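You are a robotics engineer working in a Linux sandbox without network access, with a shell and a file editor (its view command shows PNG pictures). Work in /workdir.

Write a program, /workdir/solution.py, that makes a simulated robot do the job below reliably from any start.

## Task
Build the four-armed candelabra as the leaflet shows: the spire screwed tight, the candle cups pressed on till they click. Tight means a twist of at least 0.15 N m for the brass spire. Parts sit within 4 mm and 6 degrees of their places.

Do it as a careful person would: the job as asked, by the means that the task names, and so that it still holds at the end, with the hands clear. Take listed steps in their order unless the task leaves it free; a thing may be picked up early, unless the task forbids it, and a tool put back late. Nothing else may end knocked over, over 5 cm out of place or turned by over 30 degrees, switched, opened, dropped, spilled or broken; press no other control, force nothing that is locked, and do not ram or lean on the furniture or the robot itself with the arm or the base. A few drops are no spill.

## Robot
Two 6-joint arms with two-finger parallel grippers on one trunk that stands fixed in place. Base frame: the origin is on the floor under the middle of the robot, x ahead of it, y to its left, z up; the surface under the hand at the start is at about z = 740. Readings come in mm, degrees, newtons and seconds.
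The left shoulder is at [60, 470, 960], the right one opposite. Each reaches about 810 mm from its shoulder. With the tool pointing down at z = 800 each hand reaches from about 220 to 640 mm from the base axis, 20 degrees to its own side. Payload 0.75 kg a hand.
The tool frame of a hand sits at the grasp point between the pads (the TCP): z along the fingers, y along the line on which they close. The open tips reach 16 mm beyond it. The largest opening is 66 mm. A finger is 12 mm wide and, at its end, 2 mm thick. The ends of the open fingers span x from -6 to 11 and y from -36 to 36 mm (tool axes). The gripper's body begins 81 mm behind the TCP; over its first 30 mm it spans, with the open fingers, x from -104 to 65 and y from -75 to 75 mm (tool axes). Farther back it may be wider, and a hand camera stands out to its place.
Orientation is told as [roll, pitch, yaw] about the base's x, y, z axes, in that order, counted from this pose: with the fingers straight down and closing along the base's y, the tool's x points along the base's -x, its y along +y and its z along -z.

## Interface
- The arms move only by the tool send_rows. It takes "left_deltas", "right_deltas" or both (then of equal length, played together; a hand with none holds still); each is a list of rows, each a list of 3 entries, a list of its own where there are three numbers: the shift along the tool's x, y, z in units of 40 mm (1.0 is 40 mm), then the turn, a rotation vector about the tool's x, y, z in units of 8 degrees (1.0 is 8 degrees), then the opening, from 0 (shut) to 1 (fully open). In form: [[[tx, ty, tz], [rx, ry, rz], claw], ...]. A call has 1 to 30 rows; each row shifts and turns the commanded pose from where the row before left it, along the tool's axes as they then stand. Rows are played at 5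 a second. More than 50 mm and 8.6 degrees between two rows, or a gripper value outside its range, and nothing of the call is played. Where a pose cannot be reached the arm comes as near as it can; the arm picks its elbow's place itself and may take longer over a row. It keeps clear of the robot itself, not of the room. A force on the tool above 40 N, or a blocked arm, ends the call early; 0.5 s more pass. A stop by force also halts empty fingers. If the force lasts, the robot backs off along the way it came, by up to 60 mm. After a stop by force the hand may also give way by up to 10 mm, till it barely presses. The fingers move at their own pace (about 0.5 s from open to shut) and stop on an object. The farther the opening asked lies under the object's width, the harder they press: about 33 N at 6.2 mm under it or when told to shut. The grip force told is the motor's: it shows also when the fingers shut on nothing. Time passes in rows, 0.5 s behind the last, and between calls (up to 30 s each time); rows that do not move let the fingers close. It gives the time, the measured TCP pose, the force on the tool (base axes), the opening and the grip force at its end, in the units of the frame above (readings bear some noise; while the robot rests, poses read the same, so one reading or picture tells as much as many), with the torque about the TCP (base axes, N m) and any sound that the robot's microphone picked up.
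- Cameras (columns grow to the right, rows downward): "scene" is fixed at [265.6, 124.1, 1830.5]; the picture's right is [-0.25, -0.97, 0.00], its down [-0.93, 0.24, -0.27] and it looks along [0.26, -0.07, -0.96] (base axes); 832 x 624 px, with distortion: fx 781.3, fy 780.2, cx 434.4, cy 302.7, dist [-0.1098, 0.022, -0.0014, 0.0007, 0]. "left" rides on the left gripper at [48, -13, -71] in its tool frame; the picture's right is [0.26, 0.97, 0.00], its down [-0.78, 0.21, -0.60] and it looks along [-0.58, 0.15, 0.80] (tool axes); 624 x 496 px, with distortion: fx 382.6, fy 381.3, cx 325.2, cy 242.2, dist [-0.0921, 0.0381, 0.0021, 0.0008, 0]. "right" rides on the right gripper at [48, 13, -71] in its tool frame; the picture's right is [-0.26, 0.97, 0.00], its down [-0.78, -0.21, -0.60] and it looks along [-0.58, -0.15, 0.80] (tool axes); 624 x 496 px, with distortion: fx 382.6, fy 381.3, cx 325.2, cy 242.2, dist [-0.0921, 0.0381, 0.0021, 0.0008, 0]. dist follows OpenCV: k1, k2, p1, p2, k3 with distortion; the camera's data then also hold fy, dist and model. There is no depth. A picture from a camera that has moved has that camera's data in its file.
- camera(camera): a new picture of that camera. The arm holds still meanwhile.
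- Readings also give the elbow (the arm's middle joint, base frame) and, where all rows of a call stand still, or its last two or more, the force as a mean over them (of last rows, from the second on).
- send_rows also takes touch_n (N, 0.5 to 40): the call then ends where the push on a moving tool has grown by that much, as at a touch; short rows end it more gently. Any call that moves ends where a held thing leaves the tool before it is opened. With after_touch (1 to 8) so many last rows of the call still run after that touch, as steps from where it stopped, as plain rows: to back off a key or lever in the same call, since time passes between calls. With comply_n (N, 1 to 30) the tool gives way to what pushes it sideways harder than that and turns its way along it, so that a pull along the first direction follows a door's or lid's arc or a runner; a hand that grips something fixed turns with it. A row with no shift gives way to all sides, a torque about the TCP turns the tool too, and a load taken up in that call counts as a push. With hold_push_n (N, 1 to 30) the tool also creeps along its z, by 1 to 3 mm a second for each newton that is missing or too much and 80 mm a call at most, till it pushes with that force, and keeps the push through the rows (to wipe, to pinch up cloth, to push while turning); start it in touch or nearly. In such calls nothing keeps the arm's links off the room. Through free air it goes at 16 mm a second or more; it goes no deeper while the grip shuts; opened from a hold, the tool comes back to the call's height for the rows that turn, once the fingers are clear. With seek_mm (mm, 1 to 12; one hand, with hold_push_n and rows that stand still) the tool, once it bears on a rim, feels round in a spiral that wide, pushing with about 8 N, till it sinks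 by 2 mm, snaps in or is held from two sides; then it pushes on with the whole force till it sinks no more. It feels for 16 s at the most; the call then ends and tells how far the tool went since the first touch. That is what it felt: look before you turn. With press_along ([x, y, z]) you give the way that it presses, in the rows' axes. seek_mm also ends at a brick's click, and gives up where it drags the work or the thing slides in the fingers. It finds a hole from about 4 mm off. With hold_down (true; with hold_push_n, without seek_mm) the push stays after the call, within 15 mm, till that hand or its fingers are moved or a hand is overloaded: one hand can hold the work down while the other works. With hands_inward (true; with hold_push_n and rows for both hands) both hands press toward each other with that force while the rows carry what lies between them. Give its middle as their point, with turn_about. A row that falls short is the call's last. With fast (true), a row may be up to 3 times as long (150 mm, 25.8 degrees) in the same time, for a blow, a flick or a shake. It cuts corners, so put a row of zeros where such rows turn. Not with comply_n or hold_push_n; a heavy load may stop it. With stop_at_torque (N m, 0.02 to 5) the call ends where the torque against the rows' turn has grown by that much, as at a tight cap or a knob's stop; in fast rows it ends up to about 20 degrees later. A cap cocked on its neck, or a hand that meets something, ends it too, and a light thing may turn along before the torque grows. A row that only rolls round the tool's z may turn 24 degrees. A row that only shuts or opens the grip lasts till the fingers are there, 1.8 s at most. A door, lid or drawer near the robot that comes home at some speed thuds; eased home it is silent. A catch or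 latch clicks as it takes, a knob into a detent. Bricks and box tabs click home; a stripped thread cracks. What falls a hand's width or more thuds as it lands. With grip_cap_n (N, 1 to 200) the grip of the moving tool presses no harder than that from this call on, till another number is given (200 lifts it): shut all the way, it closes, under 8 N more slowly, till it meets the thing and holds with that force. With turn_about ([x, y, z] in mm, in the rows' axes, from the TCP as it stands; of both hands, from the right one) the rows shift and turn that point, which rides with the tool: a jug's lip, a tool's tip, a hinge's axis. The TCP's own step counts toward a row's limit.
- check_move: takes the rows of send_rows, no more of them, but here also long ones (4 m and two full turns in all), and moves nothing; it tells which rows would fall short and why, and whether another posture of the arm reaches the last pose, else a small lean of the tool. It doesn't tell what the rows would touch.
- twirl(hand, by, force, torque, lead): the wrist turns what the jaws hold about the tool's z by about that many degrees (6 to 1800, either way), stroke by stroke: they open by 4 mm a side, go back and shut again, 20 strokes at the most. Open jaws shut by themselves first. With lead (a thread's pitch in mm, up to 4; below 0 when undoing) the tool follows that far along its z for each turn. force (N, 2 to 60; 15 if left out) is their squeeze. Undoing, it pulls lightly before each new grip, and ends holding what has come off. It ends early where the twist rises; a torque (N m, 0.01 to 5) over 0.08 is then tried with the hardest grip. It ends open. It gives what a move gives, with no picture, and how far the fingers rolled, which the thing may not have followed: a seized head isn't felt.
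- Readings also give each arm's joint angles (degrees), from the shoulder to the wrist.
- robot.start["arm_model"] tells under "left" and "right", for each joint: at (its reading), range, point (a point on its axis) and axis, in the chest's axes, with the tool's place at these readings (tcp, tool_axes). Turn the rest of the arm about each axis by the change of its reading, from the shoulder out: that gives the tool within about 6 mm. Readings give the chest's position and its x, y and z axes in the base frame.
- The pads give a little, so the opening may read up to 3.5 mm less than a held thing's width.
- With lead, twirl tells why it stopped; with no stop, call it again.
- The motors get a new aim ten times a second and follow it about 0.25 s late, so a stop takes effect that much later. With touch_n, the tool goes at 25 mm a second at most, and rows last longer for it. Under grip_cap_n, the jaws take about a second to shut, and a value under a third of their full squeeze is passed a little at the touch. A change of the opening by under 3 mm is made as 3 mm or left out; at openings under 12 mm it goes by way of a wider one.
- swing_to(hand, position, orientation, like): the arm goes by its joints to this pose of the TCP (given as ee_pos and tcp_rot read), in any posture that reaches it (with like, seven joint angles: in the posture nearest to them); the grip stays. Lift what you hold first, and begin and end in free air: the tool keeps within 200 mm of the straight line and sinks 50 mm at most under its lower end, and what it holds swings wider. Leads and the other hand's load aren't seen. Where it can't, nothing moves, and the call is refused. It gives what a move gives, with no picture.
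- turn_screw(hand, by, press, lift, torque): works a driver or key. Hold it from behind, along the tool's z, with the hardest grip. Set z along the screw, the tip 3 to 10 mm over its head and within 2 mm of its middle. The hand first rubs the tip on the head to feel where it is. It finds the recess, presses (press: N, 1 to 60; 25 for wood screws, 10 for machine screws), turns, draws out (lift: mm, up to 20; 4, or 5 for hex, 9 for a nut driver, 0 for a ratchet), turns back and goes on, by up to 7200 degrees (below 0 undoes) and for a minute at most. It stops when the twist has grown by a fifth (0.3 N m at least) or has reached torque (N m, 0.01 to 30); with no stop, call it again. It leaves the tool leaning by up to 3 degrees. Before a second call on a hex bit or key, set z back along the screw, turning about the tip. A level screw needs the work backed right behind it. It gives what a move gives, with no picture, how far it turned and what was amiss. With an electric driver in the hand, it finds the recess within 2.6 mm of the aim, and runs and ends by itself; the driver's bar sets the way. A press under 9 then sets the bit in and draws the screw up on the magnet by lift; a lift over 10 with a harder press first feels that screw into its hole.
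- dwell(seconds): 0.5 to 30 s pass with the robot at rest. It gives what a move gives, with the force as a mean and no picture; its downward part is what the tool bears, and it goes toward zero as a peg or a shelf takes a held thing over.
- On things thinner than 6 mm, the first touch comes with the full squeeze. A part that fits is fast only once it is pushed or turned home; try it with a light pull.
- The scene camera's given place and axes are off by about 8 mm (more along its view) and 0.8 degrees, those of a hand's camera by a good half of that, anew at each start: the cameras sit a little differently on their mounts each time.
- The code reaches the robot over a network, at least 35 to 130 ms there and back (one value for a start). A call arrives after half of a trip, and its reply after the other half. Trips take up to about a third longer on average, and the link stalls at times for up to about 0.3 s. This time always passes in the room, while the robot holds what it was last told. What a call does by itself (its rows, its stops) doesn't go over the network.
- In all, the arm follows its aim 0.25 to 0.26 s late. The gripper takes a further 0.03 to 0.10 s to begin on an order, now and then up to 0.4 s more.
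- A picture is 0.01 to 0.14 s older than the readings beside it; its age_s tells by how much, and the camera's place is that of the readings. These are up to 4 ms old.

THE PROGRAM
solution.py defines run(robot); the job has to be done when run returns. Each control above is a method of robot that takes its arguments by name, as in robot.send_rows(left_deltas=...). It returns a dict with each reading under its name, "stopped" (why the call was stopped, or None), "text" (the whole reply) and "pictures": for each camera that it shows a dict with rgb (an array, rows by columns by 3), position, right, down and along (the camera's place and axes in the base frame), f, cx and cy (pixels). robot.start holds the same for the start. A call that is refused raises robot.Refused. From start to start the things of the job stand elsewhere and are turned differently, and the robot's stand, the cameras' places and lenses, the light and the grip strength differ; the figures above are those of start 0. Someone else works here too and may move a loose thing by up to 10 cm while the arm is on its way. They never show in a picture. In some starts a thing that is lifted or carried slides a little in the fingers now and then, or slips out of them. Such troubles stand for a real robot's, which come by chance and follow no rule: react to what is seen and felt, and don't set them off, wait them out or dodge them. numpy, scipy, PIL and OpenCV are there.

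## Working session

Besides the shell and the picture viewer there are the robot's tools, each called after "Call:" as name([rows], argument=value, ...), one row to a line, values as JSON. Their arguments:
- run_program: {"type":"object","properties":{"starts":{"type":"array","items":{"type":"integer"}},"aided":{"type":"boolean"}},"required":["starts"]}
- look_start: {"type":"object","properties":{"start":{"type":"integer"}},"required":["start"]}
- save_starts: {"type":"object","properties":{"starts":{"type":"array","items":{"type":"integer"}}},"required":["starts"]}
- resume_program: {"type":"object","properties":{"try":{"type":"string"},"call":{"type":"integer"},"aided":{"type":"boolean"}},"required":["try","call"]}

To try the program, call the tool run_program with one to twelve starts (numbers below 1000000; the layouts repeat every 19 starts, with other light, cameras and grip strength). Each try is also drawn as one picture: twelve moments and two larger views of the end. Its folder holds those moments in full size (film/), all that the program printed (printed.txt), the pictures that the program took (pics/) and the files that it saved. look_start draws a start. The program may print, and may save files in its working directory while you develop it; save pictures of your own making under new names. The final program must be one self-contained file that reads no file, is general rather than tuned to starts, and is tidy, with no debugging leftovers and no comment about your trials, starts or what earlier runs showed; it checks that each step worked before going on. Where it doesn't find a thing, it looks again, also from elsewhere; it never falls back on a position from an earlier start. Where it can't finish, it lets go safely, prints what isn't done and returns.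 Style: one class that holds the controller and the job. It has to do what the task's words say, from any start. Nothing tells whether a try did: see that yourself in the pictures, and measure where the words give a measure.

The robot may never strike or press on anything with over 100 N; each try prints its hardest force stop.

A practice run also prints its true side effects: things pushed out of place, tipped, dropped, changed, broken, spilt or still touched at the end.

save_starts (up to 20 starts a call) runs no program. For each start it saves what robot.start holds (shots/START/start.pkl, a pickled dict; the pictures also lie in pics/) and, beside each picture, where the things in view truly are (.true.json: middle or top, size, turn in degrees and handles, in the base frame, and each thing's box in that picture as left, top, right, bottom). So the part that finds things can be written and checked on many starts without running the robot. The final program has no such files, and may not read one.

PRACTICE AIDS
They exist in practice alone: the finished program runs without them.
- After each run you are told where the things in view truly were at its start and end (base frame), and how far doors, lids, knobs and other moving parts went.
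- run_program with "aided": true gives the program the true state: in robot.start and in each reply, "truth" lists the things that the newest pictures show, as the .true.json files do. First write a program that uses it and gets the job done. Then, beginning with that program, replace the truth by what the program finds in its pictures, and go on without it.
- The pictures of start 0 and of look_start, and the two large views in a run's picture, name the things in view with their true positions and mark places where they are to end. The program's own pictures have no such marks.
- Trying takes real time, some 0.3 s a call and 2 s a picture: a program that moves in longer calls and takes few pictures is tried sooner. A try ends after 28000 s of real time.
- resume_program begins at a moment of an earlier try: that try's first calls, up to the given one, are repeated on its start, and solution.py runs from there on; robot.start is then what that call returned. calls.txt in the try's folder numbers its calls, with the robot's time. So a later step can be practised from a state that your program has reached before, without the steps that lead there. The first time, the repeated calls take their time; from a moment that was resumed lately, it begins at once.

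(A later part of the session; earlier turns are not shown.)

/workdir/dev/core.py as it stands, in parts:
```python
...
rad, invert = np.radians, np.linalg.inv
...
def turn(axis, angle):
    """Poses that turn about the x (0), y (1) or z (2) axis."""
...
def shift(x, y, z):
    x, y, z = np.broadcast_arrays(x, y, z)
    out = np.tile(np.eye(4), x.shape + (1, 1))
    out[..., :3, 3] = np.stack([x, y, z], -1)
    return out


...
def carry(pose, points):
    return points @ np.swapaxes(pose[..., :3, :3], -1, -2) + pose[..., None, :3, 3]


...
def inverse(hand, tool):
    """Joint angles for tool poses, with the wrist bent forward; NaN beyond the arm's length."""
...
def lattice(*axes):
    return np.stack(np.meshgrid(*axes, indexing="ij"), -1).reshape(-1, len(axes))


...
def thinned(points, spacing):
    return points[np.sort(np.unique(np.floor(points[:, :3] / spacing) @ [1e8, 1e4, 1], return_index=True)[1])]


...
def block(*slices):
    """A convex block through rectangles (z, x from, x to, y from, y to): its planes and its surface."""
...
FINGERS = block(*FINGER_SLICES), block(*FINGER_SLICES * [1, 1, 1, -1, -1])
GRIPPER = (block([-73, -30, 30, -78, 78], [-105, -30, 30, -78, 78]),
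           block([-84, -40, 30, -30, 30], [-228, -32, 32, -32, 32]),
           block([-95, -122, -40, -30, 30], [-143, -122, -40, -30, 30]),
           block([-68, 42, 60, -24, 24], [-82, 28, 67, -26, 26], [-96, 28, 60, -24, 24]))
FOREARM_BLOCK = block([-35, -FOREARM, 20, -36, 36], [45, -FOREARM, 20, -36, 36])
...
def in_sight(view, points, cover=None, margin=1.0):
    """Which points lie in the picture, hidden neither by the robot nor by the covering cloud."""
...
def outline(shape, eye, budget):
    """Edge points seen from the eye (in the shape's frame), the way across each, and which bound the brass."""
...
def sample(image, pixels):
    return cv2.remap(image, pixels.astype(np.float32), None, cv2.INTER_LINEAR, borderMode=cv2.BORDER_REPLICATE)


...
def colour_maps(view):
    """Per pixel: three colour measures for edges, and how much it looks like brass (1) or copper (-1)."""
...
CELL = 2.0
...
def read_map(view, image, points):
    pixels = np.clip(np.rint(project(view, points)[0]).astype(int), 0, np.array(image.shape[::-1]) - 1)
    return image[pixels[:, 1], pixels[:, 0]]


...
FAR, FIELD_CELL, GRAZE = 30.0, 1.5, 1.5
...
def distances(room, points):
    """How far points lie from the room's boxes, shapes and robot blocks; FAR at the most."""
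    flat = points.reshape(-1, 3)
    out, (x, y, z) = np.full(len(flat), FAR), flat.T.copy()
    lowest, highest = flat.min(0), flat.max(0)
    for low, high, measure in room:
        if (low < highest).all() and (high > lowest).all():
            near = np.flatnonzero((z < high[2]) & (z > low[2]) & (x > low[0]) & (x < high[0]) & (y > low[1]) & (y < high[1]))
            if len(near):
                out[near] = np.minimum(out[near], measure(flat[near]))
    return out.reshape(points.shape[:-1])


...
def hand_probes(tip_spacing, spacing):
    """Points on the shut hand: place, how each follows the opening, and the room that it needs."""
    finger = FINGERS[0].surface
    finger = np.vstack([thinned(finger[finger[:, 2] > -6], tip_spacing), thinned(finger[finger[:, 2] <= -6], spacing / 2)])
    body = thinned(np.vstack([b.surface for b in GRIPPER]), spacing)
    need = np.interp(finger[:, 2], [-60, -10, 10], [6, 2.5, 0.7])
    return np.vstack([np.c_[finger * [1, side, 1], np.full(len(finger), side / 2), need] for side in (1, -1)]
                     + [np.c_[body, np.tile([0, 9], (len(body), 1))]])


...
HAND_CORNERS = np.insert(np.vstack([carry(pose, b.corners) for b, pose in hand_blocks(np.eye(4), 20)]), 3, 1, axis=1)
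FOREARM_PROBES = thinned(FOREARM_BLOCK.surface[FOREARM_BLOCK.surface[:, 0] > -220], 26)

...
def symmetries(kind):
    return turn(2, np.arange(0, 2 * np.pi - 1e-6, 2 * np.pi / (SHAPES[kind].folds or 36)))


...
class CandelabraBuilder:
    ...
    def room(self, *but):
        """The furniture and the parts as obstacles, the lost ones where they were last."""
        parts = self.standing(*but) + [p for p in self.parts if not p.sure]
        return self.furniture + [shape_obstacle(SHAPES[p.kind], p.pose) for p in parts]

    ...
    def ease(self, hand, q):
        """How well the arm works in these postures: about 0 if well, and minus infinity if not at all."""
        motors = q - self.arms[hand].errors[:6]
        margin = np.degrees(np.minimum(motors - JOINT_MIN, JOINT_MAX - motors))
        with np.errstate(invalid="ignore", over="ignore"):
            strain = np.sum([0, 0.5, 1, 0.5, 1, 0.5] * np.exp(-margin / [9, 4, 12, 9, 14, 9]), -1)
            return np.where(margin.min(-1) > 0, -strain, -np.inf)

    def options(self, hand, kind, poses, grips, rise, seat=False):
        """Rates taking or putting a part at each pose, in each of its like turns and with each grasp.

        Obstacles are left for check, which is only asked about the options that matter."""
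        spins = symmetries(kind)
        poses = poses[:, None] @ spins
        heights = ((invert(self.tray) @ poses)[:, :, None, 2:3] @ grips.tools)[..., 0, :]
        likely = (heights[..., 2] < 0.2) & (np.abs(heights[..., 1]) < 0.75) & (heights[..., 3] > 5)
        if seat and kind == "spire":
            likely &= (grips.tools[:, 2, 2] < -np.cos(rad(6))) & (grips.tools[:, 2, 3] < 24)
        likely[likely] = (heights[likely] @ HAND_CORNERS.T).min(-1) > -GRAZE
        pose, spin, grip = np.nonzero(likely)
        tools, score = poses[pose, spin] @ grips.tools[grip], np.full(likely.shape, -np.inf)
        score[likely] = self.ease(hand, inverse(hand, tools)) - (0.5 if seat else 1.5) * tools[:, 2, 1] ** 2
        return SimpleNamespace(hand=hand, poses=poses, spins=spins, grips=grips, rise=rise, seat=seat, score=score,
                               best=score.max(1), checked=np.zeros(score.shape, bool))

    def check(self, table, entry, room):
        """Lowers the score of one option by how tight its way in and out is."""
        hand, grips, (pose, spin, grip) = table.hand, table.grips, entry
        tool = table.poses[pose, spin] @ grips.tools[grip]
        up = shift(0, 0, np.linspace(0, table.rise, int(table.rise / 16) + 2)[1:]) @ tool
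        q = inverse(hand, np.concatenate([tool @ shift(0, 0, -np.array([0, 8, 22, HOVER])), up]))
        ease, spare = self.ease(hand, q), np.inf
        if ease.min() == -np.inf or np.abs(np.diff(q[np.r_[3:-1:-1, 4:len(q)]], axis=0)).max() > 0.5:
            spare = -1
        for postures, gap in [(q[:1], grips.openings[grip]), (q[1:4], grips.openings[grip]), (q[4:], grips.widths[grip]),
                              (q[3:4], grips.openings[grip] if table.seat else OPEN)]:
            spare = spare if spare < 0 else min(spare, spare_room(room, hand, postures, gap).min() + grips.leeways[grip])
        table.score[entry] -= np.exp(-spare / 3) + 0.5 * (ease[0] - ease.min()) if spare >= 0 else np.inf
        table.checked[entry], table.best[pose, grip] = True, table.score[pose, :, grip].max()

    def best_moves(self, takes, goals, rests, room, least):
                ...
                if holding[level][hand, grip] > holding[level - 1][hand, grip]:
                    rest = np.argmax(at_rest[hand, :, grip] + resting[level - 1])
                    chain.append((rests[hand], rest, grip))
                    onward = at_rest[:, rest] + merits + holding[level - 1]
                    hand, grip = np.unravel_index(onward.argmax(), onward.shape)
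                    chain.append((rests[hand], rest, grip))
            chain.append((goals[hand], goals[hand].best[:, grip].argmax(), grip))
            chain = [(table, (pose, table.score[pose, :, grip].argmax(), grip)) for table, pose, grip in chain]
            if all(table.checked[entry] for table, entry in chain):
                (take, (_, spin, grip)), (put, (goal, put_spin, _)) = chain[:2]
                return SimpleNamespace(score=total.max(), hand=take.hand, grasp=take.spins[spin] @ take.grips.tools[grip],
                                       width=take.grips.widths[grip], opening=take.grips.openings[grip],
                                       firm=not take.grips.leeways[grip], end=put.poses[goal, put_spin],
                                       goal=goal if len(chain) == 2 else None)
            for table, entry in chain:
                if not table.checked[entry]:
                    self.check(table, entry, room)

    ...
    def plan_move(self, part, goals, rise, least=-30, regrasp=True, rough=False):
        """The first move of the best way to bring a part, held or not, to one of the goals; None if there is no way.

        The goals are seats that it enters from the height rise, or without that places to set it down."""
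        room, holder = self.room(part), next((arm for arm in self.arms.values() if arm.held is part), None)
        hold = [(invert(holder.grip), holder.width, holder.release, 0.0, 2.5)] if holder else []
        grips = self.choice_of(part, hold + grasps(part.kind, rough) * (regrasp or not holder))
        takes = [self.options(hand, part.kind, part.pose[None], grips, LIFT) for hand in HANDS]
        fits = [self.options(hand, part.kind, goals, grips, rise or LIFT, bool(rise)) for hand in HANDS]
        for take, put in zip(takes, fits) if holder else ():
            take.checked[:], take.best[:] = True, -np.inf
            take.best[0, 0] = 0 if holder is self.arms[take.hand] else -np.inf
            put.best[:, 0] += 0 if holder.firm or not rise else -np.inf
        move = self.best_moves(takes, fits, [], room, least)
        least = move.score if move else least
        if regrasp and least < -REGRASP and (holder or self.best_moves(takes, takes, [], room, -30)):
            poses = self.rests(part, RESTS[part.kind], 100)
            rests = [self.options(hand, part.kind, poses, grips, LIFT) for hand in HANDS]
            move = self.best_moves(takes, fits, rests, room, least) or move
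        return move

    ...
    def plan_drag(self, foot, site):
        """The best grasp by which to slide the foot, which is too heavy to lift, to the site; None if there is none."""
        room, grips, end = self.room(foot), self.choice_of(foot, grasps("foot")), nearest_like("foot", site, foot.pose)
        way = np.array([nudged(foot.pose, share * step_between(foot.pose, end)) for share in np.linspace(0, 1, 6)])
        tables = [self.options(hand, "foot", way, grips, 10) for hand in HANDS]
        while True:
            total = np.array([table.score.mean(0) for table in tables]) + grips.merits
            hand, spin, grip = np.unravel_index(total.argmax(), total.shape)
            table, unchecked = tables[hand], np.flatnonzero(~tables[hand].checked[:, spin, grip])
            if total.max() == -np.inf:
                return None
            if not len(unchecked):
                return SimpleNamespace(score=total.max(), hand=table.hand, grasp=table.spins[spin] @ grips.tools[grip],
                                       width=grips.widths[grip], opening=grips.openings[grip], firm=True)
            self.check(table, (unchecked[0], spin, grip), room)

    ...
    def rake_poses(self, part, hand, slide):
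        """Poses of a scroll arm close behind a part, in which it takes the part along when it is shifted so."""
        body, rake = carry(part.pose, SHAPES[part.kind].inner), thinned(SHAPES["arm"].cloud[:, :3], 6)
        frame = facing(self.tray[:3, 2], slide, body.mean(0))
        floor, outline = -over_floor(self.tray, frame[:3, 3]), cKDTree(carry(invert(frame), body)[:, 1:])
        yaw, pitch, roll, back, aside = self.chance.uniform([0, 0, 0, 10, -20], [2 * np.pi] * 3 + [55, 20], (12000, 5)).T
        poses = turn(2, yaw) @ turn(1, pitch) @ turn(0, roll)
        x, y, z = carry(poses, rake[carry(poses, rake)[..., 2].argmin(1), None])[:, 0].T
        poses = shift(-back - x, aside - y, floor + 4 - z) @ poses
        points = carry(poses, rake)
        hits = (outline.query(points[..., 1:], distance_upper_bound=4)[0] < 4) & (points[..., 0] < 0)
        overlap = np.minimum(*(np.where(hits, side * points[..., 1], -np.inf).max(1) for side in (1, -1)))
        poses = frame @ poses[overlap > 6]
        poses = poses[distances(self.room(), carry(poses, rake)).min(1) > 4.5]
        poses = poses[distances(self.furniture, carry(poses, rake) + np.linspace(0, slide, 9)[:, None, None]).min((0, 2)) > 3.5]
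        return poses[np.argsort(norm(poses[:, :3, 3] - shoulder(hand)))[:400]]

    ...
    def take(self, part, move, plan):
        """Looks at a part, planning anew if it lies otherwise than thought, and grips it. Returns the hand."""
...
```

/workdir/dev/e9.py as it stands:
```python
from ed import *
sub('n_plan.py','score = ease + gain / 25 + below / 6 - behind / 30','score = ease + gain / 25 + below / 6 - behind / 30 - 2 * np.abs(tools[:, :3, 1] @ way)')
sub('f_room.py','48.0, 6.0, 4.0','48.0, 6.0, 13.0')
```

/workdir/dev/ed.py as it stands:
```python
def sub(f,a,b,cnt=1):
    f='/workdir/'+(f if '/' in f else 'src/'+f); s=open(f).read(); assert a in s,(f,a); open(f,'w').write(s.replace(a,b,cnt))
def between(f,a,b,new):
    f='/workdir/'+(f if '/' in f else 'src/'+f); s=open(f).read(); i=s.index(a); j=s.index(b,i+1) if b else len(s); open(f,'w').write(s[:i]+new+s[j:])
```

```bash
cd /workdir && cat src/d_fit.py src/e_find.py
```

```text
# ---------------------------------------------------------------- the robot's own shape


def block(*slices):
    """A convex block through rectangles (z, x from, x to, y from, y to): its planes and its surface."""
    corners = np.array([[x, y, s[0]] for s in slices for x in s[1:3] for y in s[3:5]], float)
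    hull = ConvexHull(corners)
    a, b = (w.ravel() for w in np.meshgrid(*[np.linspace(0, 1, 120)] * 2))
    surface = np.concatenate(np.c_[a, b, 1 - a - b][a + b <= 1] @ corners[hull.simplices])
    return SimpleNamespace(planes=np.unique(hull.equations.round(6), axis=0).astype(np.float32), corners=corners,
                           surface=np.vstack([corners, surface]))


FINGER_SLICES = np.array([[15.5, -1.5, 8, 0, 2.2], [-35, -22, 22, 3.5, 25], [-52, -29, 30, 5, 28], [-75, -23, 23, 5, 31]])
FINGERS = block(*FINGER_SLICES), block(*FINGER_SLICES * [1, 1, 1, -1, -1])
GRIPPER = (block([-73, -30, 30, -78, 78], [-105, -30, 30, -78, 78]),
           block([-84, -40, 30, -30, 30], [-228, -32, 32, -32, 32]),
           block([-95, -122, -40, -30, 30], [-143, -122, -40, -30, 30]),
           block([-68, 42, 60, -24, 24], [-82, 28, 67, -26, 26], [-96, 28, 60, -24, 24]))
FOREARM_BLOCK = block([-35, -FOREARM, 20, -36, 36], [45, -FOREARM, 20, -36, 36])
UPPER_BLOCK = block([-45, -UPPER_ARM, 35, -48, 48], [45, -UPPER_ARM, 35, -48, 48])


def hand_blocks(tool, gap):
    return [(f, tool @ shift(0, side * gap / 2, 0)) for f, side in zip(FINGERS, (1, -1))] + [(b, tool) for b in GRIPPER]


def arm_blocks(hand, q, gap):
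    """The blocks of one arm, each with its pose."""
    elbow, wrist, tool = links(hand, q)
    upper = elbow @ turn(1, ELBOW_CRANK - np.asarray(q)[..., 2])
    return hand_blocks(tool, gap) + [(FOREARM_BLOCK, wrist), (UPPER_BLOCK, upper)]


def behind_blocks(eye, points, blocks, margin):
    """Which points these blocks hide from the eye."""
    hidden = np.zeros(len(points), bool)
    for shape, pose in blocks:
        normals = shape.planes[:, :3] @ pose[:3, :3].T
        height = normals @ (eye - pose[:3, 3]) + shape.planes[:, 3] - margin
        slope = (points - eye) @ normals.T + 1e-9
        enter = np.where(slope < 0, -height / slope, 0).max(1)
        hidden |= (enter < np.where(slope > 0, -height / slope, 1).min(1)) & (enter > 0) & (enter < 1)
    return hidden


def behind_points(eye, points, cover, cell):
    """Which points a cloud that is dense on cells of this size hides from the eye."""
    way = points.mean(0) - eye
    frame = facing(way, np.array([0.31, 0.52, 0.79]), eye)[:3, :3].astype(np.float32)
    a, b = (points - eye) @ frame, (cover - eye.astype(np.float32)) @ frame
    cells_a, cells_b = (np.floor(p[:, :2] * (norm(way) / cell / np.maximum(p[:, 2:], 20))).astype(int) for p in (a, b))
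    low, size = cells_a.min(0) - 1, np.ptp(cells_a, axis=0) + 3
    nearest = np.full(size[0] * size[1], np.inf, np.float32)
    np.minimum.at(nearest, np.clip(cells_b - low, 0, size - 1) @ [size[1], 1], b[:, 2])
    return nearest[(cells_a - low) @ [size[1], 1]] < a[:, 2] - 1.5 * cell


def in_sight(view, points, cover=None, margin=1.0):
    """Which points lie in the picture, hidden neither by the robot nor by the covering cloud."""
    pixels, depth = project(view, points)
    seen = (depth > 30) & np.all((pixels > 4) & (pixels < np.array(view.rgb.shape[1::-1]) - 5), 1)
    if seen.any():
        seen[seen] = ~behind_blocks(view.pose[:3, 3], points[seen], view.blocks, margin)
    if seen.any() and cover is not None and len(cover):
        seen[seen] = ~behind_points(view.pose[:3, 3], points[seen], cover, 3.0)
    return seen


# ---------------------------------------------------------------- fitting outlines


def outline(shape, eye, budget):
    """Edge points seen from the eye (in the shape's frame), the way across each, and which bound the brass."""
    centre, axis, (radius, radial, axial) = shape.rings[:, :3], shape.rings[:, 3:6], shape.rings[:, 6:].T
    height = np.sum((eye - centre) * axis, 1)
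    toward = eye - centre - height[:, None] * axis
    cosine = (radial * radius - axial * height) / (radial * norm(toward) + 1e-9)
    sine, valid = np.sqrt(1 - np.clip(cosine, -1, 1) ** 2), np.abs(cosine) < 1
    points, across = [], []
    for side in (1, -1):
        spoke = cosine[:, None] * unit(toward) + side * sine[:, None] * np.cross(axis, unit(toward))
        points.append((centre + radius[:, None] * spoke)[valid])
        across.append((radial[:, None] * spoke + axial[:, None] * axis)[valid])
    place, first, second = shape.creases[:, :3], shape.creases[:, 3:6], shape.creases[:, 6:]
    front_a, front_b = (np.einsum("ij,ij->i", eye - place, n) > 0 for n in (first, second))
    outer = front_a ^ front_b
    keep = outer | (front_a & (np.einsum("ij,ij->i", first, second) < 0.5))
    way = unit(np.cross(np.cross(first[keep], second[keep]), eye - place[keep]))
    across.append(way * np.sign(np.sum(way * (first + second)[keep], 1, keepdims=True)))
    points, across = np.vstack(points + [place[keep]]), np.vstack(across)
    outer = np.r_[np.ones(2 * valid.sum(), bool), outer[keep]] & ~(shape.rod & (norm(points[:, :2]) < 5.2) & (points[:, 2] < 187))
    pick = np.flatnonzero(~behind_points(eye, points, shape.core, 1.1))
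    pick = pick[::len(pick) // budget + 1]
    return points[pick], across[pick], outer[pick]


def sample(image, pixels):
    return cv2.remap(image, pixels.astype(np.float32), None, cv2.INTER_LINEAR, borderMode=cv2.BORDER_REPLICATE)


def find_edges(view, shape, pose, span, cover, budget):
    """Searches the picture across the shape's edges, up to span mm to each side."""
    eye = view.pose[:3, 3]
    points, across, outer = outline(shape, carry(invert(pose), eye[None])[0], budget)
    points, across = carry(pose, points), across @ pose[:3, :3].T
    seen = in_sight(view, points, cover)
    if seen.sum() < 6:
        return None
    points, across, outer = points[seen], across[seen], outer[seen]
    pixels, depth = project(view, points)
    step = project(view, points + 0.1 * across)[0] - pixels
    pixel = 0.1 / norm(step)
    count = int(np.clip(span / pixel.mean(), 2, 30)) + 2
    offsets = np.arange(-count, count + 1.0)
    lines = sample(colour_maps(view), pixels[:, None] + offsets[:, None] * unit(step)[:, None])
    change = lines[:, 2:] - lines[:, :-2]
    strength = norm(change[..., :3])
    left, top, right = strength[:, :-2], strength[:, 1:-1], strength[:, 2:]
    place = offsets[2:-2] + np.clip(0.5 * (left - right) / (left + right - 2 * top - 1e-6), -0.5, 0.5)
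    merit = (top >= left) * (top > right) * top**2 / (top**2 + (0.25 * lines[:, 2:-2, 0] + 2) ** 2)
    brass_inside = np.abs(lines[:, :-4, 3]) - np.abs(lines[:, 4:, 3])
    merit *= np.where(outer[:, None], np.clip(0.6 + brass_inside, 0.15, 1), 0.6)
    return SimpleNamespace(points=points, across=across, pixel=pixel, place=place * pixel[:, None], merit=merit)


def belief(shape, pose, spread, pivot=None):
    """A shape's likely pose, and how far it may be off (mm, radians) along and about the pivot's axes."""
    pivot = pose @ shift(*shape.middle) if pivot is None else pivot
    return SimpleNamespace(shape=shape, pose=pose, pivot=pivot, on_pivot=invert(pivot) @ pose, motion=np.eye(4),
                           spread=np.repeat(spread, 6 // len(spread)), support=0.0, count=0, views=[])


def fit(beliefs, views, spans, cover, slacks=None, budget=220):
    """Refines the poses till the shapes' edges lie on the pictures' edges.

    Each camera may be out of place by its slack. Each belief gets its support, the share of its
    edge points that found an edge, and its doubt, the covariance of its motion. Returns the first."""
    views, first_view = [copy(v) for v in views], 6 * len(beliefs)
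    prior = 1 / np.concatenate([b.spread for b in beliefs] + [np.repeat(slacks or [0.2] * len(views), 3)]) ** 2
    offsets, stiffness = np.zeros((len(views), 3)), np.diag(prior)
    for span in spans:
        found = []
        for i, b in enumerate(beliefs):
            screen = np.vstack([cover] + [carry(o.pose, o.shape.screen) for o in beliefs if o is not b]).astype(np.float32)
            for j, view in enumerate(views):
                edges = find_edges(view, b.shape, b.pose, span, screen, budget)
                if edges:
                    across, arm = edges.across @ b.pivot[:3, :3], carry(invert(b.pivot), edges.points) - b.motion[:3, 3]
                    edges.lever, edges.owner = np.zeros((len(arm), len(prior))), np.full(len(arm), i)
                    edges.lever[:, 6 * i:6 * i + 6] = np.c_[across, np.cross(arm, across)]
                    edges.lever[:, first_view + 3 * j:first_view + 3 * j + 3] = -edges.across
                    found.append(edges)
        if not found:
            break
        width = max(e.place.shape[1] for e in found)
        place, merit = (np.vstack([np.pad(getattr(e, key), ((0, 0), (0, width - e.place.shape[1]))) for e in found])
                        for key in ("place", "merit"))
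        pixel, lever, owner = (np.concatenate([getattr(e, key) for e in found]) for key in ("pixel", "lever", "owner"))
        strayed = np.concatenate([step_between(np.eye(4), b.motion) for b in beliefs] + [offsets.ravel()])
        rows, step, noise = np.arange(len(pixel)), np.zeros(len(prior)), np.hypot(0.6 * pixel, 0.2)
        for leeway in span * np.array([0.6, 0.4, 0.3, 0.2, 0.12, 0.06, 0]):
            miss = place - (lever @ step)[:, None]
            chance = merit / (1 + (miss / np.hypot(noise, leeway)[:, None]) ** 2 / 2) ** 2
            best = chance.argmax(1)
            weight = chance[rows, best] / (8 * noise**2)
            stiffness = lever.T @ (lever * weight[:, None]) + np.diag(prior)
            step = np.linalg.solve(stiffness, lever.T @ (weight * place[rows, best]) - prior * strayed)
        for i, b in enumerate(beliefs):
            b.motion, b.count = nudged(b.motion, step[6 * i:6 * i + 6]), np.sum(owner == i)
            b.pose, b.support = b.pivot @ b.motion @ b.on_pivot, chance[owner == i].max(1).sum() / max(b.count, 1)
        for view, offset, more in zip(views, offsets, step[first_view:].reshape(-1, 3)):
            offset += more
            view.pose = shift(*more) @ view.pose
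    for i, b in enumerate(beliefs):
        b.doubt, b.views = np.linalg.inv(stiffness)[6 * i:6 * i + 6, 6 * i:6 * i + 6], views
    return beliefs[0]


CONTRASTS = np.array([[0.2, 0.2, 0.2], [0, 2, -2], [2, -2, 0]])


def colour_ratios(rgb):
    """Logarithmic brightness, warmth (red over green) and yellowness (green over blue)."""
    red, green, blue = np.moveaxis(np.log(cv2.GaussianBlur(rgb.astype(np.float32), (0, 0), 0.7) + 6), 2, 0)
    return (red + green + blue) / 3, red - green, green - blue


def colour_cast(views):
    """A camera's cast, from how the wooden table looks to it."""
    _, warm, yellow = colour_ratios(np.vstack([v.rgb[::3, ::3] for v in views]))
    wood = (np.abs(warm - 0.22) < 0.1) & (np.abs(yellow - 0.2) < 0.1)
    return float(np.median(warm[wood])) - 0.21, float(np.median(yellow[wood])) - 0.2


def colour_maps(view):
    """Per pixel: three colour measures for edges, and how much it looks like brass (1) or copper (-1)."""
    if not view.maps:
        bright, warm, yellow = colour_ratios(view.rgb)
        warm, yellow = warm - view.cast[0], yellow - view.cast[1]
        border = np.interp(warm, [-0.5, -0.25, -0.08, -0.02, 0.03, 0.12, 0.2, 0.3, 0.45],
                           [0.4, 0.35, 0.28, 0.12, 0.12, 0.28, 0.37, 0.44, 0.7])
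        brass = np.clip(0.5 + (yellow - border) / 0.07, 0, 1) * np.clip((bright - 3.2) * 2, 0, 1)
        brass = np.maximum(brass, 0.5 * (view.rgb.min(2) > 235))
        copper = np.clip((warm - 0.2 - 0.35 * np.maximum(yellow, 0.2)) / 0.06, 0, 1) * np.clip((bright - 3.2) * 2, 0, 1)
        disc = cv2.getStructuringElement(cv2.MORPH_ELLIPSE, (11, 11))
        brass = np.where(bright > 4.9, cv2.morphologyEx(brass, cv2.MORPH_CLOSE, disc), brass)
        contrast = cv2.transform(cv2.GaussianBlur(view.rgb.astype(np.float32), (0, 0), 0.7), CONTRASTS)
        view.maps.append(np.dstack([contrast, brass - copper]).astype(np.float32))
    return view.maps[0]


# ---------------------------------------------------------------- finding things

CELL = 2.0
TABLE_LOW, TABLE_HIGH = np.array([216.0, -680.0, 734.0]), np.array([824.0, 600.0, 846.0])


def read_map(view, image, points):
    pixels = np.clip(np.rint(project(view, points)[0]).astype(int), 0, np.array(image.shape[::-1]) - 1)
    return image[pixels[:, 1], pixels[:, 0]]


def find_tray(views):
    """The tray's pose, from its green felt and then from its edges."""
    xs, ys = np.arange(250, 800, 4.0), np.arange(-600, 600, 4.0)
    points, green = lattice(xs, ys, [TABLE + FELT]), 0
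    for view in views:
        green = green + in_sight(view, points) * (read_map(view, colour_ratios(view.rgb)[1], points) - view.cast[0] < -0.25)
    patches, _ = ndimage.label(np.reshape(green > 1, (len(xs), len(ys))))
    felt = points[patches.ravel() == np.bincount(patches[patches > 0], minlength=2)[1:].argmax() + 1]
    centre, _, angle = cv2.minAreaRect(felt[:, :2].astype(np.float32))
    guess = shift(*centre, TABLE) @ turn(2, rad((angle + 45) % 90 - 45))
    return fit([belief(make_tray(), guess, (10.0, 0.01))], views, (10, 6, 3, 2), cover_of([]), budget=400).pose


def find_leaflet(marks):
    """The pose of the leaning leaflet's lower edge, from the marks on its print."""
    marks = marks[(marks[:, 2] > 785) & (marks[:, 2] < 1020) & (np.abs(marks[:, 0] - 290 - 0.57 * marks[:, 2]) < 70)]
    terms, weight = np.c_[np.ones(len(marks)), marks[:, 1]], np.ones(len(marks))
    ahead = marks[:, 0] - 0.57 * (marks[:, 2] - TABLE)
    for _ in range(20):
        line = np.linalg.lstsq(terms * weight[:, None], ahead * weight, rcond=None)[0]
        weight = 1 / np.hypot(1, (terms @ line - ahead) / 2)
    middle = np.mean(np.percentile(marks[weight > 0.5, 1], [0.5, 99.5]))
    return shift(line[0] + line[1] * middle, middle, TABLE) @ turn(2, -np.arctan(line[1]))


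def metal_volume(views, low, high):
    """For each cell, the share of the views that see metal there; copper counts below zero."""
    counts = np.ceil((high - low) / (4 * CELL)).astype(int)
    blocks = lattice(*map(np.arange, counts)) * 4
    centres = low + (blocks + 1.5) * CELL
    seen = np.array([in_sight(v, centres, margin=3.0) for v in views])
    metal = [colour_maps(v)[..., 3] for v in views]
    votes = sum(s * read_map(v, cv2.dilate(np.abs(m), np.ones((13, 13))), centres) for v, m, s in zip(views, metal, seen))
    likely = (votes > 0.6 * seen.sum(0)) & (seen.sum(0) >= 2)
    cells = (blocks[likely, None] + lattice(*[np.arange(4)] * 3)).reshape(-1, 3)
    seen, share = np.repeat(seen[:, likely], 64, 1), np.zeros((2, len(cells)))
    for view, image, mine in zip(views, metal, seen):
        found = read_map(view, image, low + cells[mine] * CELL)
        share[:, mine] += [np.abs(found), found]
    volume = np.zeros(counts * 4, np.float32)
    volume[tuple(cells.T)] = (share[0] / seen.sum(0)) ** 3 * np.where(share[1] < -0.2 * share[0], -1, 1)
    return volume


def spread_out(points, count):
    """So many of the points, each as far as can be from those before it."""
    chosen, distance = [], norm(points - points.mean(0)) + 1000
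    for _ in range(count):
        chosen.append(points[distance.argmax()])
        distance = np.minimum(distance, norm(points - chosen[-1]))
    return np.array(chosen)


def orientations(folds, step, most_tilt):
    """Turns, about a step apart, that look different on a shape with so many folds (0: round)."""
    tilts = np.arange(0, most_tilt + 1e-6, step)
    ways = np.array([(t, a) for t in tilts for a in np.arange(0, 2 * np.pi - step / 2, step / max(np.sin(t), 1e-3))])
    spins = turn(2, np.arange(0, 2 * np.pi / folds - 1e-6, step) if folds else [0.0])
    return ((turn(2, ways[:, 1]) @ turn(1, ways[:, 0]))[:, None] @ spins).reshape(-1, 4, 4)


@cache
def template(kind):
    """Probes inside and around a shape, in many orientations, and the weight of each."""
    shape, (anchor, most_tilt) = SHAPES[kind], SEARCH[kind]
    cloud, tree = shape.cloud[shape.cloud[:, 2] < (28 if kind == "foot" else 99)], cKDTree(shape.cloud[:, :3])
    exposed = np.all([tree.query(cloud[:, :3] + d * cloud[:, 3:])[0] > 0.85 * d for d in (4.5, 9)], 0)
    around = spread_out(cloud[exposed], 96)
    inside = spread_out(cloud, 48)
    probes = np.vstack([inside[:, :3] - 2.2 * inside[:, 3:], around[:, :3] + 4.5 * around[:, 3:]]) - anchor
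    turns = orientations(0, rad(4), rad(most_tilt)) if kind == "foot" else orientations(shape.folds, rad(15), rad(most_tilt))
    sideways = np.clip(1.05 - 1.4 * np.abs(turns[:, 2, :3] @ around[:, 3:].T), 0.02, 1)
    weights = np.hstack([np.full((len(turns), 48), 1 / 48), -0.8 * sideways / sideways.sum(1, keepdims=True)])
    return turns @ shift(*-np.array(anchor)), np.rint(carry(turns, probes) / CELL).astype(np.int32), weights.T.astype(np.float32)


def propose(kind, volume, low, count):
    """Distinct poses at which the shape fills the volume best and has free space around it."""
    shape, (turns, probes, weights) = SHAPES[kind], template(kind)
    border = np.abs(probes).max() + 1
    field = np.pad((np.clip(volume, 0, 1) * 50).astype(np.uint8), border)
    offsets = (probes @ field.strides).T.astype(np.int32)
    cells = 2 * np.argwhere(ndimage.uniform_filter(volume, 3)[::2, ::2, ::2] > 0.4)
    seeds, field = ((cells + border) @ field.strides).astype(np.int32), field.ravel()
    if not len(seeds):
        return []
    first = sum(field[seeds[:, None] + offsets[k]] for k in range(5))
    tally = np.cumsum(np.bincount(first.ravel(), minlength=256)[::-1])[::-1]
    seed, way = np.nonzero(first >= max(50, np.argmax(tally < 500000) - 1))
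    score = sum(field[seeds[seed] + offset[way]] * weight[way] for offset, weight in zip(offsets, weights)) / 50
    order, poses = np.argsort(-score)[:40000], []
    found, score = shift(*(low + cells[seed[order]] * CELL).T) @ turns[way[order]], score[order]
    marks = [[0, 0, -22], [0, 0, 28], [PIN, 0, 45]] if kind == "arm" else [[0, 0, 0], [0, 0, 40]]
    places, middles = carry(found, np.array(marks)), carry(found, shape.middle[None])[:, 0]
    while len(poses) < count and len(score) and score.max() > 0.08:
        best = score.argmax()
        poses.append(found[best])
        score[norm(places - places[best]).max(1) < 12] = 0
        score[norm(middles - middles[best]) < 20] *= 0.85
    return poses


def carve(volume, low, shape, pose, margin):
    """Empties the cells in and near a shape."""
    points, cells = carry(pose, shape.cloud[:, :3]), np.argwhere(volume)
    cells = cells[norm(low + cells * CELL - points.mean(0)) < 2 * shape.reach]
    distance, nearest = cKDTree(points).query(low + cells * CELL)
    inside = np.sum((low + cells * CELL - points[nearest]) * (shape.cloud[nearest, 3:] @ pose[:3, :3].T), 1) < 0
    volume[tuple(cells[(distance < margin) | (inside & (distance < 20))].T)] = 0


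def overlap(a, b):
    """The share of the smaller part that runs through the other."""
    a, b = sorted((a, b), key=lambda part: len(SHAPES[part.kind].cloud))
    points, cloud = carry(invert(b.pose) @ a.pose, SHAPES[a.kind].inner), SHAPES[b.kind].cloud
    distance, nearest = cKDTree(cloud[:, :3]).query(points)
    return np.mean((np.sum((points - cloud[nearest, :3]) * cloud[nearest, 3:], 1) < 0) & (distance < 15) | (distance < 2))


def cover_of(parts):
    return np.vstack([np.zeros((0, 3))] + [carry(p.pose, SHAPES[p.kind].screen) for p in parts]).astype(np.float32)


def joint_shape(parts):
    """Several parts as one shape, in the frame of the first."""
    return solid([moved(SHAPES[p.kind], invert(parts[0].pose) @ p.pose) for p in parts], rod=parts[0].kind == "foot")


def move_together(parts, pose):
    """Moves the first part to this pose and the others with it."""
    change = pose @ invert(parts[0].pose)
    for part in parts:
        part.pose = change @ part.pose


def over_floor(tray, points):
    """How high points lie over the table or the tray."""
    local = carry(invert(tray), points)
    return local[..., 2] - FELT * np.all(np.abs(local[..., :2]) < TRAY_HALF, -1)


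def judge(kind, pose, views, cover, tray, spans=(3, 2), budget=110):
    """A part fitted from this guess, with a merit that tells how well it explains the pictures."""
    shape = SHAPES[kind]
    views = best_views(views, shape, pose, 6)
    cover = cover[norm(cover[:, :2] - pose[:2, 3]) < 200]
    part = fit([belief(shape, pose, (6.0, 0.25))], views, spans, cover, budget=budget)
    lowest = np.percentile(over_floor(tray, carry(part.pose, shape.cloud[:, :3])), 0.5)
    resting = np.interp(lowest, [-9, -3, 10, 14], [0.5, 1, 1, 0.85]) * (1 + 0.03 * part.pose[2, 2])
    coloured = min(1, filled(shape, part.pose, views, cover, PAINT[kind]) / 0.75)
    merit = part.support / USUAL_SUPPORT[kind] * min(1, part.count / 150) * coloured * resting
    return SimpleNamespace(kind=kind, pose=part.pose, merit=merit)


def rested(kind, pose, tray):
    """The pose moved up or down onto the floor."""
    return shift(0, 0, -np.percentile(over_floor(tray, carry(pose, SHAPES[kind].cloud[:, :3])), 0.3)) @ pose


def look_alikes(part):
    """Poses at which a part looks much the same as at its own."""
    if part.kind == "foot":
        return part.pose @ turn(2, rad([0, 22.5, 45, 67.5]))
    waist = shift(0, 0, dict(hub=13.4, pan=9, knop=17, stem=30, cup=25).get(part.kind, 0))
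    return [part.pose] + [part.pose @ waist @ turn(0, np.pi) @ invert(waist)] * bool(waist[2, 3])


def find_parts(views, wanted, volume, low, known, tray, least_merit):
    """Looks for so many parts of each kind in the volume, apart from the known ones."""
    found = []
    for part in known:
        carve(volume, low, SHAPES[part.kind], part.pose, 9 if part.kind == "foot" else 4)
    for kinds, effort, least in [(("foot", "knop"), 5, 0.7), (wanted, 4, 0.75), (wanted, 16, 0.7), (wanted, 40, 0)]:
        missing = {kind: wanted.get(kind, 0) - sum(p.kind == kind for p in found) for kind in kinds}
        cover, pool = cover_of(known + found), []
        for kind in (kind for kind in kinds if missing[kind]):
            guesses = propose(kind, PAINT[kind] * volume, low, effort + 3 * missing[kind])
            spans = (12, 8, 5, 3) if kind == "foot" else (5, 3)
            rough = sorted((judge(kind, pose, views, cover, tray, spans, 70) for pose in guesses), key=lambda p: -p.merit)
            fine = [judge(kind, pose, views, cover, tray) for p in rough[:effort // 4 + 2 * missing[kind]] for pose in look_alikes(p)]
            fine = sorted(fine, key=lambda p: -p.merit)
            pool += fine + [judge(kind, rested(kind, p.pose, tray), views, cover, tray, (3, 3, 2)) for p in fine[:2 * missing[kind]]]
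        for part in sorted(pool, key=lambda p: -p.merit):
            if missing[part.kind] and part.merit > max(least, least_merit) and all(overlap(part, p) < 0.12 for p in known + found):
                found.append(part)
                missing[part.kind] -= 1
                carve(volume, low, SHAPES[part.kind], part.pose, 9 if part.kind == "foot" else 4)
    return found


def filled(shape, pose, views, cover, paint):
    """The share of the shape's visible picture that has its colour."""
    points, found = carry(pose, shape.inner), [np.zeros(1)]
    for view in views:
        around = project(view, points[in_sight(view, points, cover)])[0][:, None] + [[-1.5, 0], [1.5, 0], [0, 1.5], [0, -1.5]]
        found += [(paint * sample(colour_maps(view), around)[..., 3]).max(1)] if len(around) else []
    return np.mean(np.clip(np.concatenate(found), 0, 1))


def best_views(views, shape, pose, count):
    """The views that show most of the shape, and largest."""
    points = carry(pose, shape.inner)
    worth = np.array([in_sight(v, points).mean() ** 2 * v.lens[0, 0] / norm(v.pose[:3, 3] - points[0]) for v in views])
    return [views[i] for i in np.argsort(-worth)[:count] if worth[i] > 0.1]


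SHAPES = make_shapes()
# For each kind: a point deep inside it, and the largest tilt at which it is looked for.
SEARCH = dict(foot=((0, 0, 16), 16), knop=((0, 0, 17), 180), hub=((0, 0, 25), 180), stem=((0, 0, 26), 180), pan=((0, 0, 5), 180),
              cup=((0, 0, 22), 180), spire=((0, 0, 9), 180), arm=((0, 0, 12), 180))
PAINT = dict.fromkeys(SEARCH, 1) | {"knop": -1}
COUNT = dict(foot=1, stem=1, hub=1, knop=1, spire=1, arm=4, pan=4, cup=4)
USUAL_SUPPORT = dict(foot=0.35, stem=0.46, hub=0.42, knop=0.44, spire=0.5, arm=0.46, pan=0.55, cup=0.35)
LEAST_MERIT, LEAST_SUPPORT = 0.55, 0.1
```

```bash
cd /workdir && cat > dev/e10.py <<'E'
from ed import *
between('d_fit.py','def block(','FINGER_SLICES =','''def block(*slices):
    """A convex block through rectangles (z, x from, x to, y from, y to)."""
    corners = np.array([[x, y, s[0]] for s in slices for x in s[1:3] for y in s[3:5]], float)
    hull = ConvexHull(corners)
    return SimpleNamespace(planes=np.unique(hull.equations.round(6), axis=0).astype(np.float32), corners=corners,
                           faces=corners[hull.simplices])


def surface(shape):
    """Points all over a block."""
    a, b = (w.ravel() for w in np.meshgrid(*[np.linspace(0, 1, 120)] * 2))
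    return np.vstack([shape.corners, *(np.c_[a, b, 1 - a - b][a + b <= 1] @ shape.faces)])


''')
sub('f_room.py','finger = FINGERS[0].surface','finger = surface(FINGERS[0])')
sub('f_room.py','[b.surface for b in GRIPPER]','[surface(b) for b in GRIPPER]')
sub('f_room.py','thinned(FOREARM_BLOCK.surface[FOREARM_BLOCK.surface[:, 0] > -220], 26)','thinned(surface(FOREARM_BLOCK)[surface(FOREARM_BLOCK)[:, 0] > -220], 26)')
between('d_fit.py','def sample(','def find_edges','''def sample(view, pixels):
    """The colour maps at these places between the pixels."""
    values = cv2.remap(colour_maps(view), pixels.astype(np.float32), None, cv2.INTER_LINEAR, borderMode=cv2.BORDER_REPLICATE)
    return values / np.float32(MAP_SCALE)


''')
sub('d_fit.py','sample(colour_maps(view), pixels[:, None]','sample(view, pixels[:, None]')
sub('e_find.py','sample(colour_maps(view), around)','sample(view, around)')
sub('d_fit.py','CONTRASTS = np.array([[0.2, 0.2, 0.2], [0, 2, -2], [2, -2, 0]])','CONTRASTS, MAP_SCALE = np.array([[0.2, 0.2, 0.2], [0, 2, -2], [2, -2, 0]]), 60')
sub('d_fit.py','view.maps.append(np.dstack([contrast, brass - copper]).astype(np.float32))','view.maps.append(np.rint(MAP_SCALE * np.dstack([contrast, brass - copper])).astype(np.int16))')
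sub('d_fit.py','"""Per pixel: three colour','"""Per pixel, scaled: three colour')
between('e_find.py','def metal_volume(','def spread_out','''def in_chunks(table, size):
    return np.array_split(table, len(table) // size + 1)


def metal_volume(views, low, high):
    """For each cell, the share of the views that see metal there; copper counts below zero."""
    counts = np.ceil((high - low) / (4 * CELL)).astype(int)
    volume, metal = np.zeros(counts * 4, np.float32), [colour_maps(v)[..., 3] for v in views]
    grown = [cv2.dilate(np.abs(m).astype(np.uint8), np.ones((13, 13))) for m in metal]
    for blocks in in_chunks(lattice(*map(np.arange, counts)) * 4, 8000):
        centres = low + (blocks + 1.5) * CELL
        seen = np.array([in_sight(v, centres, margin=3.0) for v in views])
        votes = sum(s * read_map(v, m, centres) / MAP_SCALE for v, m, s in zip(views, grown, seen))
        likely = (votes > 0.6 * seen.sum(0)) & (seen.sum(0) >= 2)
        cells = (blocks[likely, None] + lattice(*[np.arange(4)] * 3)).reshape(-1, 3)
        seen, share = np.repeat(seen[:, likely], 64, 1), np.zeros((2, len(cells)))
        for view, image, mine in zip(views, metal, seen):
            found = read_map(view, image, low + cells[mine] * CELL) / MAP_SCALE
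            share[:, mine] += [np.abs(found), found]
        volume[tuple(cells.T)] = (share[0] / seen.sum(0)) ** 3 * np.where(share[1] < -0.2 * share[0], -1, 1)
    return volume


''')
sub('e_find.py','''    first = sum(field[seeds[:, None] + offsets[k]] for k in range(5))
    tally = np.cumsum(np.bincount(first.ravel(), minlength=256)[::-1])[::-1]
    seed, way = np.nonzero(first >= max(50, np.argmax(tally < 500000) - 1))
''','''    first = [sum(field[some[:, None] + offsets[k]] for k in range(5)) for some in in_chunks(seeds, 100)]
    tally = np.cumsum(sum(np.bincount(f.ravel(), minlength=256) for f in first)[::-1])[::-1]
    first = np.vstack([sparse.csr_matrix(f >= max(50, np.argmax(tally < 500000) - 1)) for f in first])
    seed, way = sparse.vstack(first[:, 0]).nonzero()
''')
sub('e_find.py','''    first = np.vstack([sparse.csr_matrix(f >= max(50, np.argmax(tally < 500000) - 1)) for f in first])
    seed, way = sparse.vstack(first[:, 0]).nonzero()
''','''    seed, way = sparse.vstack([sparse.coo_matrix(f >= max(50, np.argmax(tally < 500000) - 1)) for f in first]).nonzero()
''')
between('n_plan.py','        spins = symmetries(kind)\n        poses = poses','    def check(self','''        spins = symmetries(kind)
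        poses = poses[:, None] @ spins
        score = np.full(poses.shape[:2] + grips.widths.shape, -np.inf, np.float16)
        for some in in_chunks(np.arange(len(poses)), 1 + 50000 // score[0].size):
            heights = ((invert(self.tray) @ poses[some])[:, :, None, 2:3] @ grips.tools)[..., 0, :]
            likely = (heights[..., 2] < 0.2) & (np.abs(heights[..., 1]) < 0.75) & (heights[..., 3] > 5)
            if seat and kind == "spire":
                likely &= (grips.tools[:, 2, 2] < -np.cos(rad(6))) & (grips.tools[:, 2, 3] < 24)
            likely[likely] = np.all(heights[likely] @ HAND_CORNERS.T > -GRAZE, -1)
            pose, spin, grip = np.nonzero(likely)
            tools = poses[some[pose], spin] @ grips.tools[grip]
            score[some[pose], spin, grip] = self.ease(hand, inverse(hand, tools)) - (0.5 if seat else 1.5) * tools[:, 2, 1] ** 2
        return SimpleNamespace(hand=hand, poses=poses, spins=spins, grips=grips, rise=rise, seat=seat, score=score,
                               best=score.max(1).astype(np.float32), checked=set())

''')
sub('n_plan.py','        table.checked[entry], table.best[pose, grip] = True, table.score[pose, :, grip].max()','        table.best[pose, grip] = table.score[pose, :, grip].max()\n        table.checked.add(entry)')
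sub('n_plan.py','if all(table.checked[entry] for table, entry in chain):','if all(entry in table.checked for table, entry in chain):')
sub('n_plan.py','if not table.checked[entry]:','if entry not in table.checked:')
sub('n_plan.py','take.checked[:], take.best[:] = True, -np.inf','take.checked, take.best[:] = {(0, spin, 0) for spin in range(len(take.spins))}, -np.inf')
sub('n_plan.py','''            table, unchecked = tables[hand], np.flatnonzero(~tables[hand].checked[:, spin, grip])
''','''            table = tables[hand]
            unchecked = [(pose, spin, grip) for pose in range(len(way)) if (pose, spin, grip) not in table.checked]
''')
sub('n_plan.py','if not len(unchecked):','if not unchecked:')
sub('n_plan.py','self.check(table, (unchecked[0], spin, grip), room)','self.check(table, unchecked[0], room)')
between('n_plan.py','        yaw, pitch, roll, back, aside','        return poses[np.argsort(norm','''        room, found = self.room(), []
        for _ in range(24):
            yaw, pitch, roll, back, aside = self.chance.uniform([0, 0, 0, 10, -20], [2 * np.pi] * 3 + [55, 20], (500, 5)).T
            poses = turn(2, yaw) @ turn(1, pitch) @ turn(0, roll)
            x, y, z = carry(poses, rake[carry(poses, rake)[..., 2].argmin(1), None])[:, 0].T
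            poses = shift(-back - x, aside - y, floor + 4 - z) @ poses
            points = carry(poses, rake)
            hits = (outline.query(points[..., 1:], distance_upper_bound=4)[0] < 4) & (points[..., 0] < 0)
            overlap = np.minimum(*(np.where(hits, side * points[..., 1], -np.inf).max(1) for side in (1, -1)))
            poses = frame @ poses[overlap > 6]
            swept = carry(poses, rake) + np.linspace(0, slide, 9)[:, None, None]
            found.append(poses[(distances(room, swept[0]).min(1) > 4.5) & (distances(self.furniture, swept).min((0, 2)) > 3.5)])
        poses = np.concatenate(found)
''')
sub('f_room.py','lowest, highest = flat.min(0), flat.max(0)','lowest, highest = flat.min(0, initial=np.inf), flat.max(0, initial=-np.inf)')
E
cd dev && python3 e10.py && cd .. && bash dev/mk.sh && grep -n "sample(\|colour_maps" dev/harness.py dev/core.py | cut -c1-150; cd dev; timeout 560 python3 mem.py
```

```text
dev/core.py:508:def sample(view, pixels):
dev/core.py:510:    values = cv2.remap(colour_maps(view), pixels.astype(np.float32), None, cv2.INTER_LINEAR, borderMode=cv2.BORDER_REPLICATE)
dev/core.py:528:    lines = sample(view, pixels[:, None] + offsets[:, None] * unit(step)[:, None])
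dev/core.py:608:def colour_maps(view):
dev/core.py:668:    volume, metal = np.zeros(counts * 4, np.float32), [colour_maps(v)[..., 3] for v in views]
dev/core.py:835:        found += [(paint * sample(view, around)[..., 3]).max(1)] if len(around) else []
libs                           rss 92 anon 43 peak 92
core                           rss 116 anon 65 peak 143
views                          rss 137 anon 83 peak 137
calib                          rss 154 anon 93 peak 263
tray                           rss 234 anon 172 peak 266
metal                          rss 267 anon 205 peak 400
search                         rss 343 anon 280 peak 460
45.031010150909424 {'foot': 0, 'stem': 0, 'hub': 0, 'knop': 0, 'spire': 0, 'arm': 0, 'pan': 0, 'cup': 0}
dropped                        rss 343 anon 280 peak 343
grasps stem 229                rss 343 anon 280 peak 343
 move 1s                       rss 343 anon 280 peak 404
 nomove 1s                     rss 343 anon 280 peak 343
 aside 2s                      rss 343 anon 280 peak 343
 rough 1024 4s                 rss 343 anon 280 peak 343
grasps hub 466                 rss 343 anon 280 peak 343
 move 2s                       rss 343 anon 280 peak 343
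 nomove 2s                     rss 343 anon 280 peak 343
 aside 2s                      rss 343 anon 280 peak 343
 rough 720 3s                  rss 343 anon 280 peak 343
grasps knop 136                rss 343 anon 280 peak 343
 move 0s                       rss 343 anon 280 peak 343
 nomove 0s                     rss 343 anon 280 peak 343
 aside 1s                      rss 343 anon 280 peak 343
 rough 1091 4s                 rss 343 anon 280 peak 343
grasps spire 393               rss 343 anon 280 peak 343
 move 6s                       rss 343 anon 280 peak 343
 nomove 12s                    rss 343 anon 280 peak 343
 aside 14s                     rss 343 anon 280 peak 343
 rough 1423 19s                rss 343 anon 280 peak 343
grasps arm 3552                rss 343 anon 280 peak 343
 move 5s                       rss 344 anon 281 peak 344
 nomove 7s                     rss 344 anon 281 peak 344
 aside 8s                      rss 344 anon 281 peak 344
 rough 2473 11s                rss 344 anon 281 peak 344
grasps pan 136                 rss 344 anon 281 peak 344
 move 0s                       rss 344 anon 281 peak 344
 nomove 4s                     rss 345 anon 281 peak 345
 aside 6s                      rss 345 anon 281 peak 345
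 rough 306 9s                  rss 345 anon 281 peak 345
grasps cup 333                 rss 345 anon 281 peak 345
 move 4s                       rss 345 anon 282 peak 345
 nomove 7s                     rss 345 anon 282 peak 345
 aside 9s                      rss 345 anon 282 peak 345
 rough 2303 15s                rss 345 anon 282 peak 345
push                           rss 349 anon 286 peak 361
rake                           rss 349 anon 286 peak 349
```

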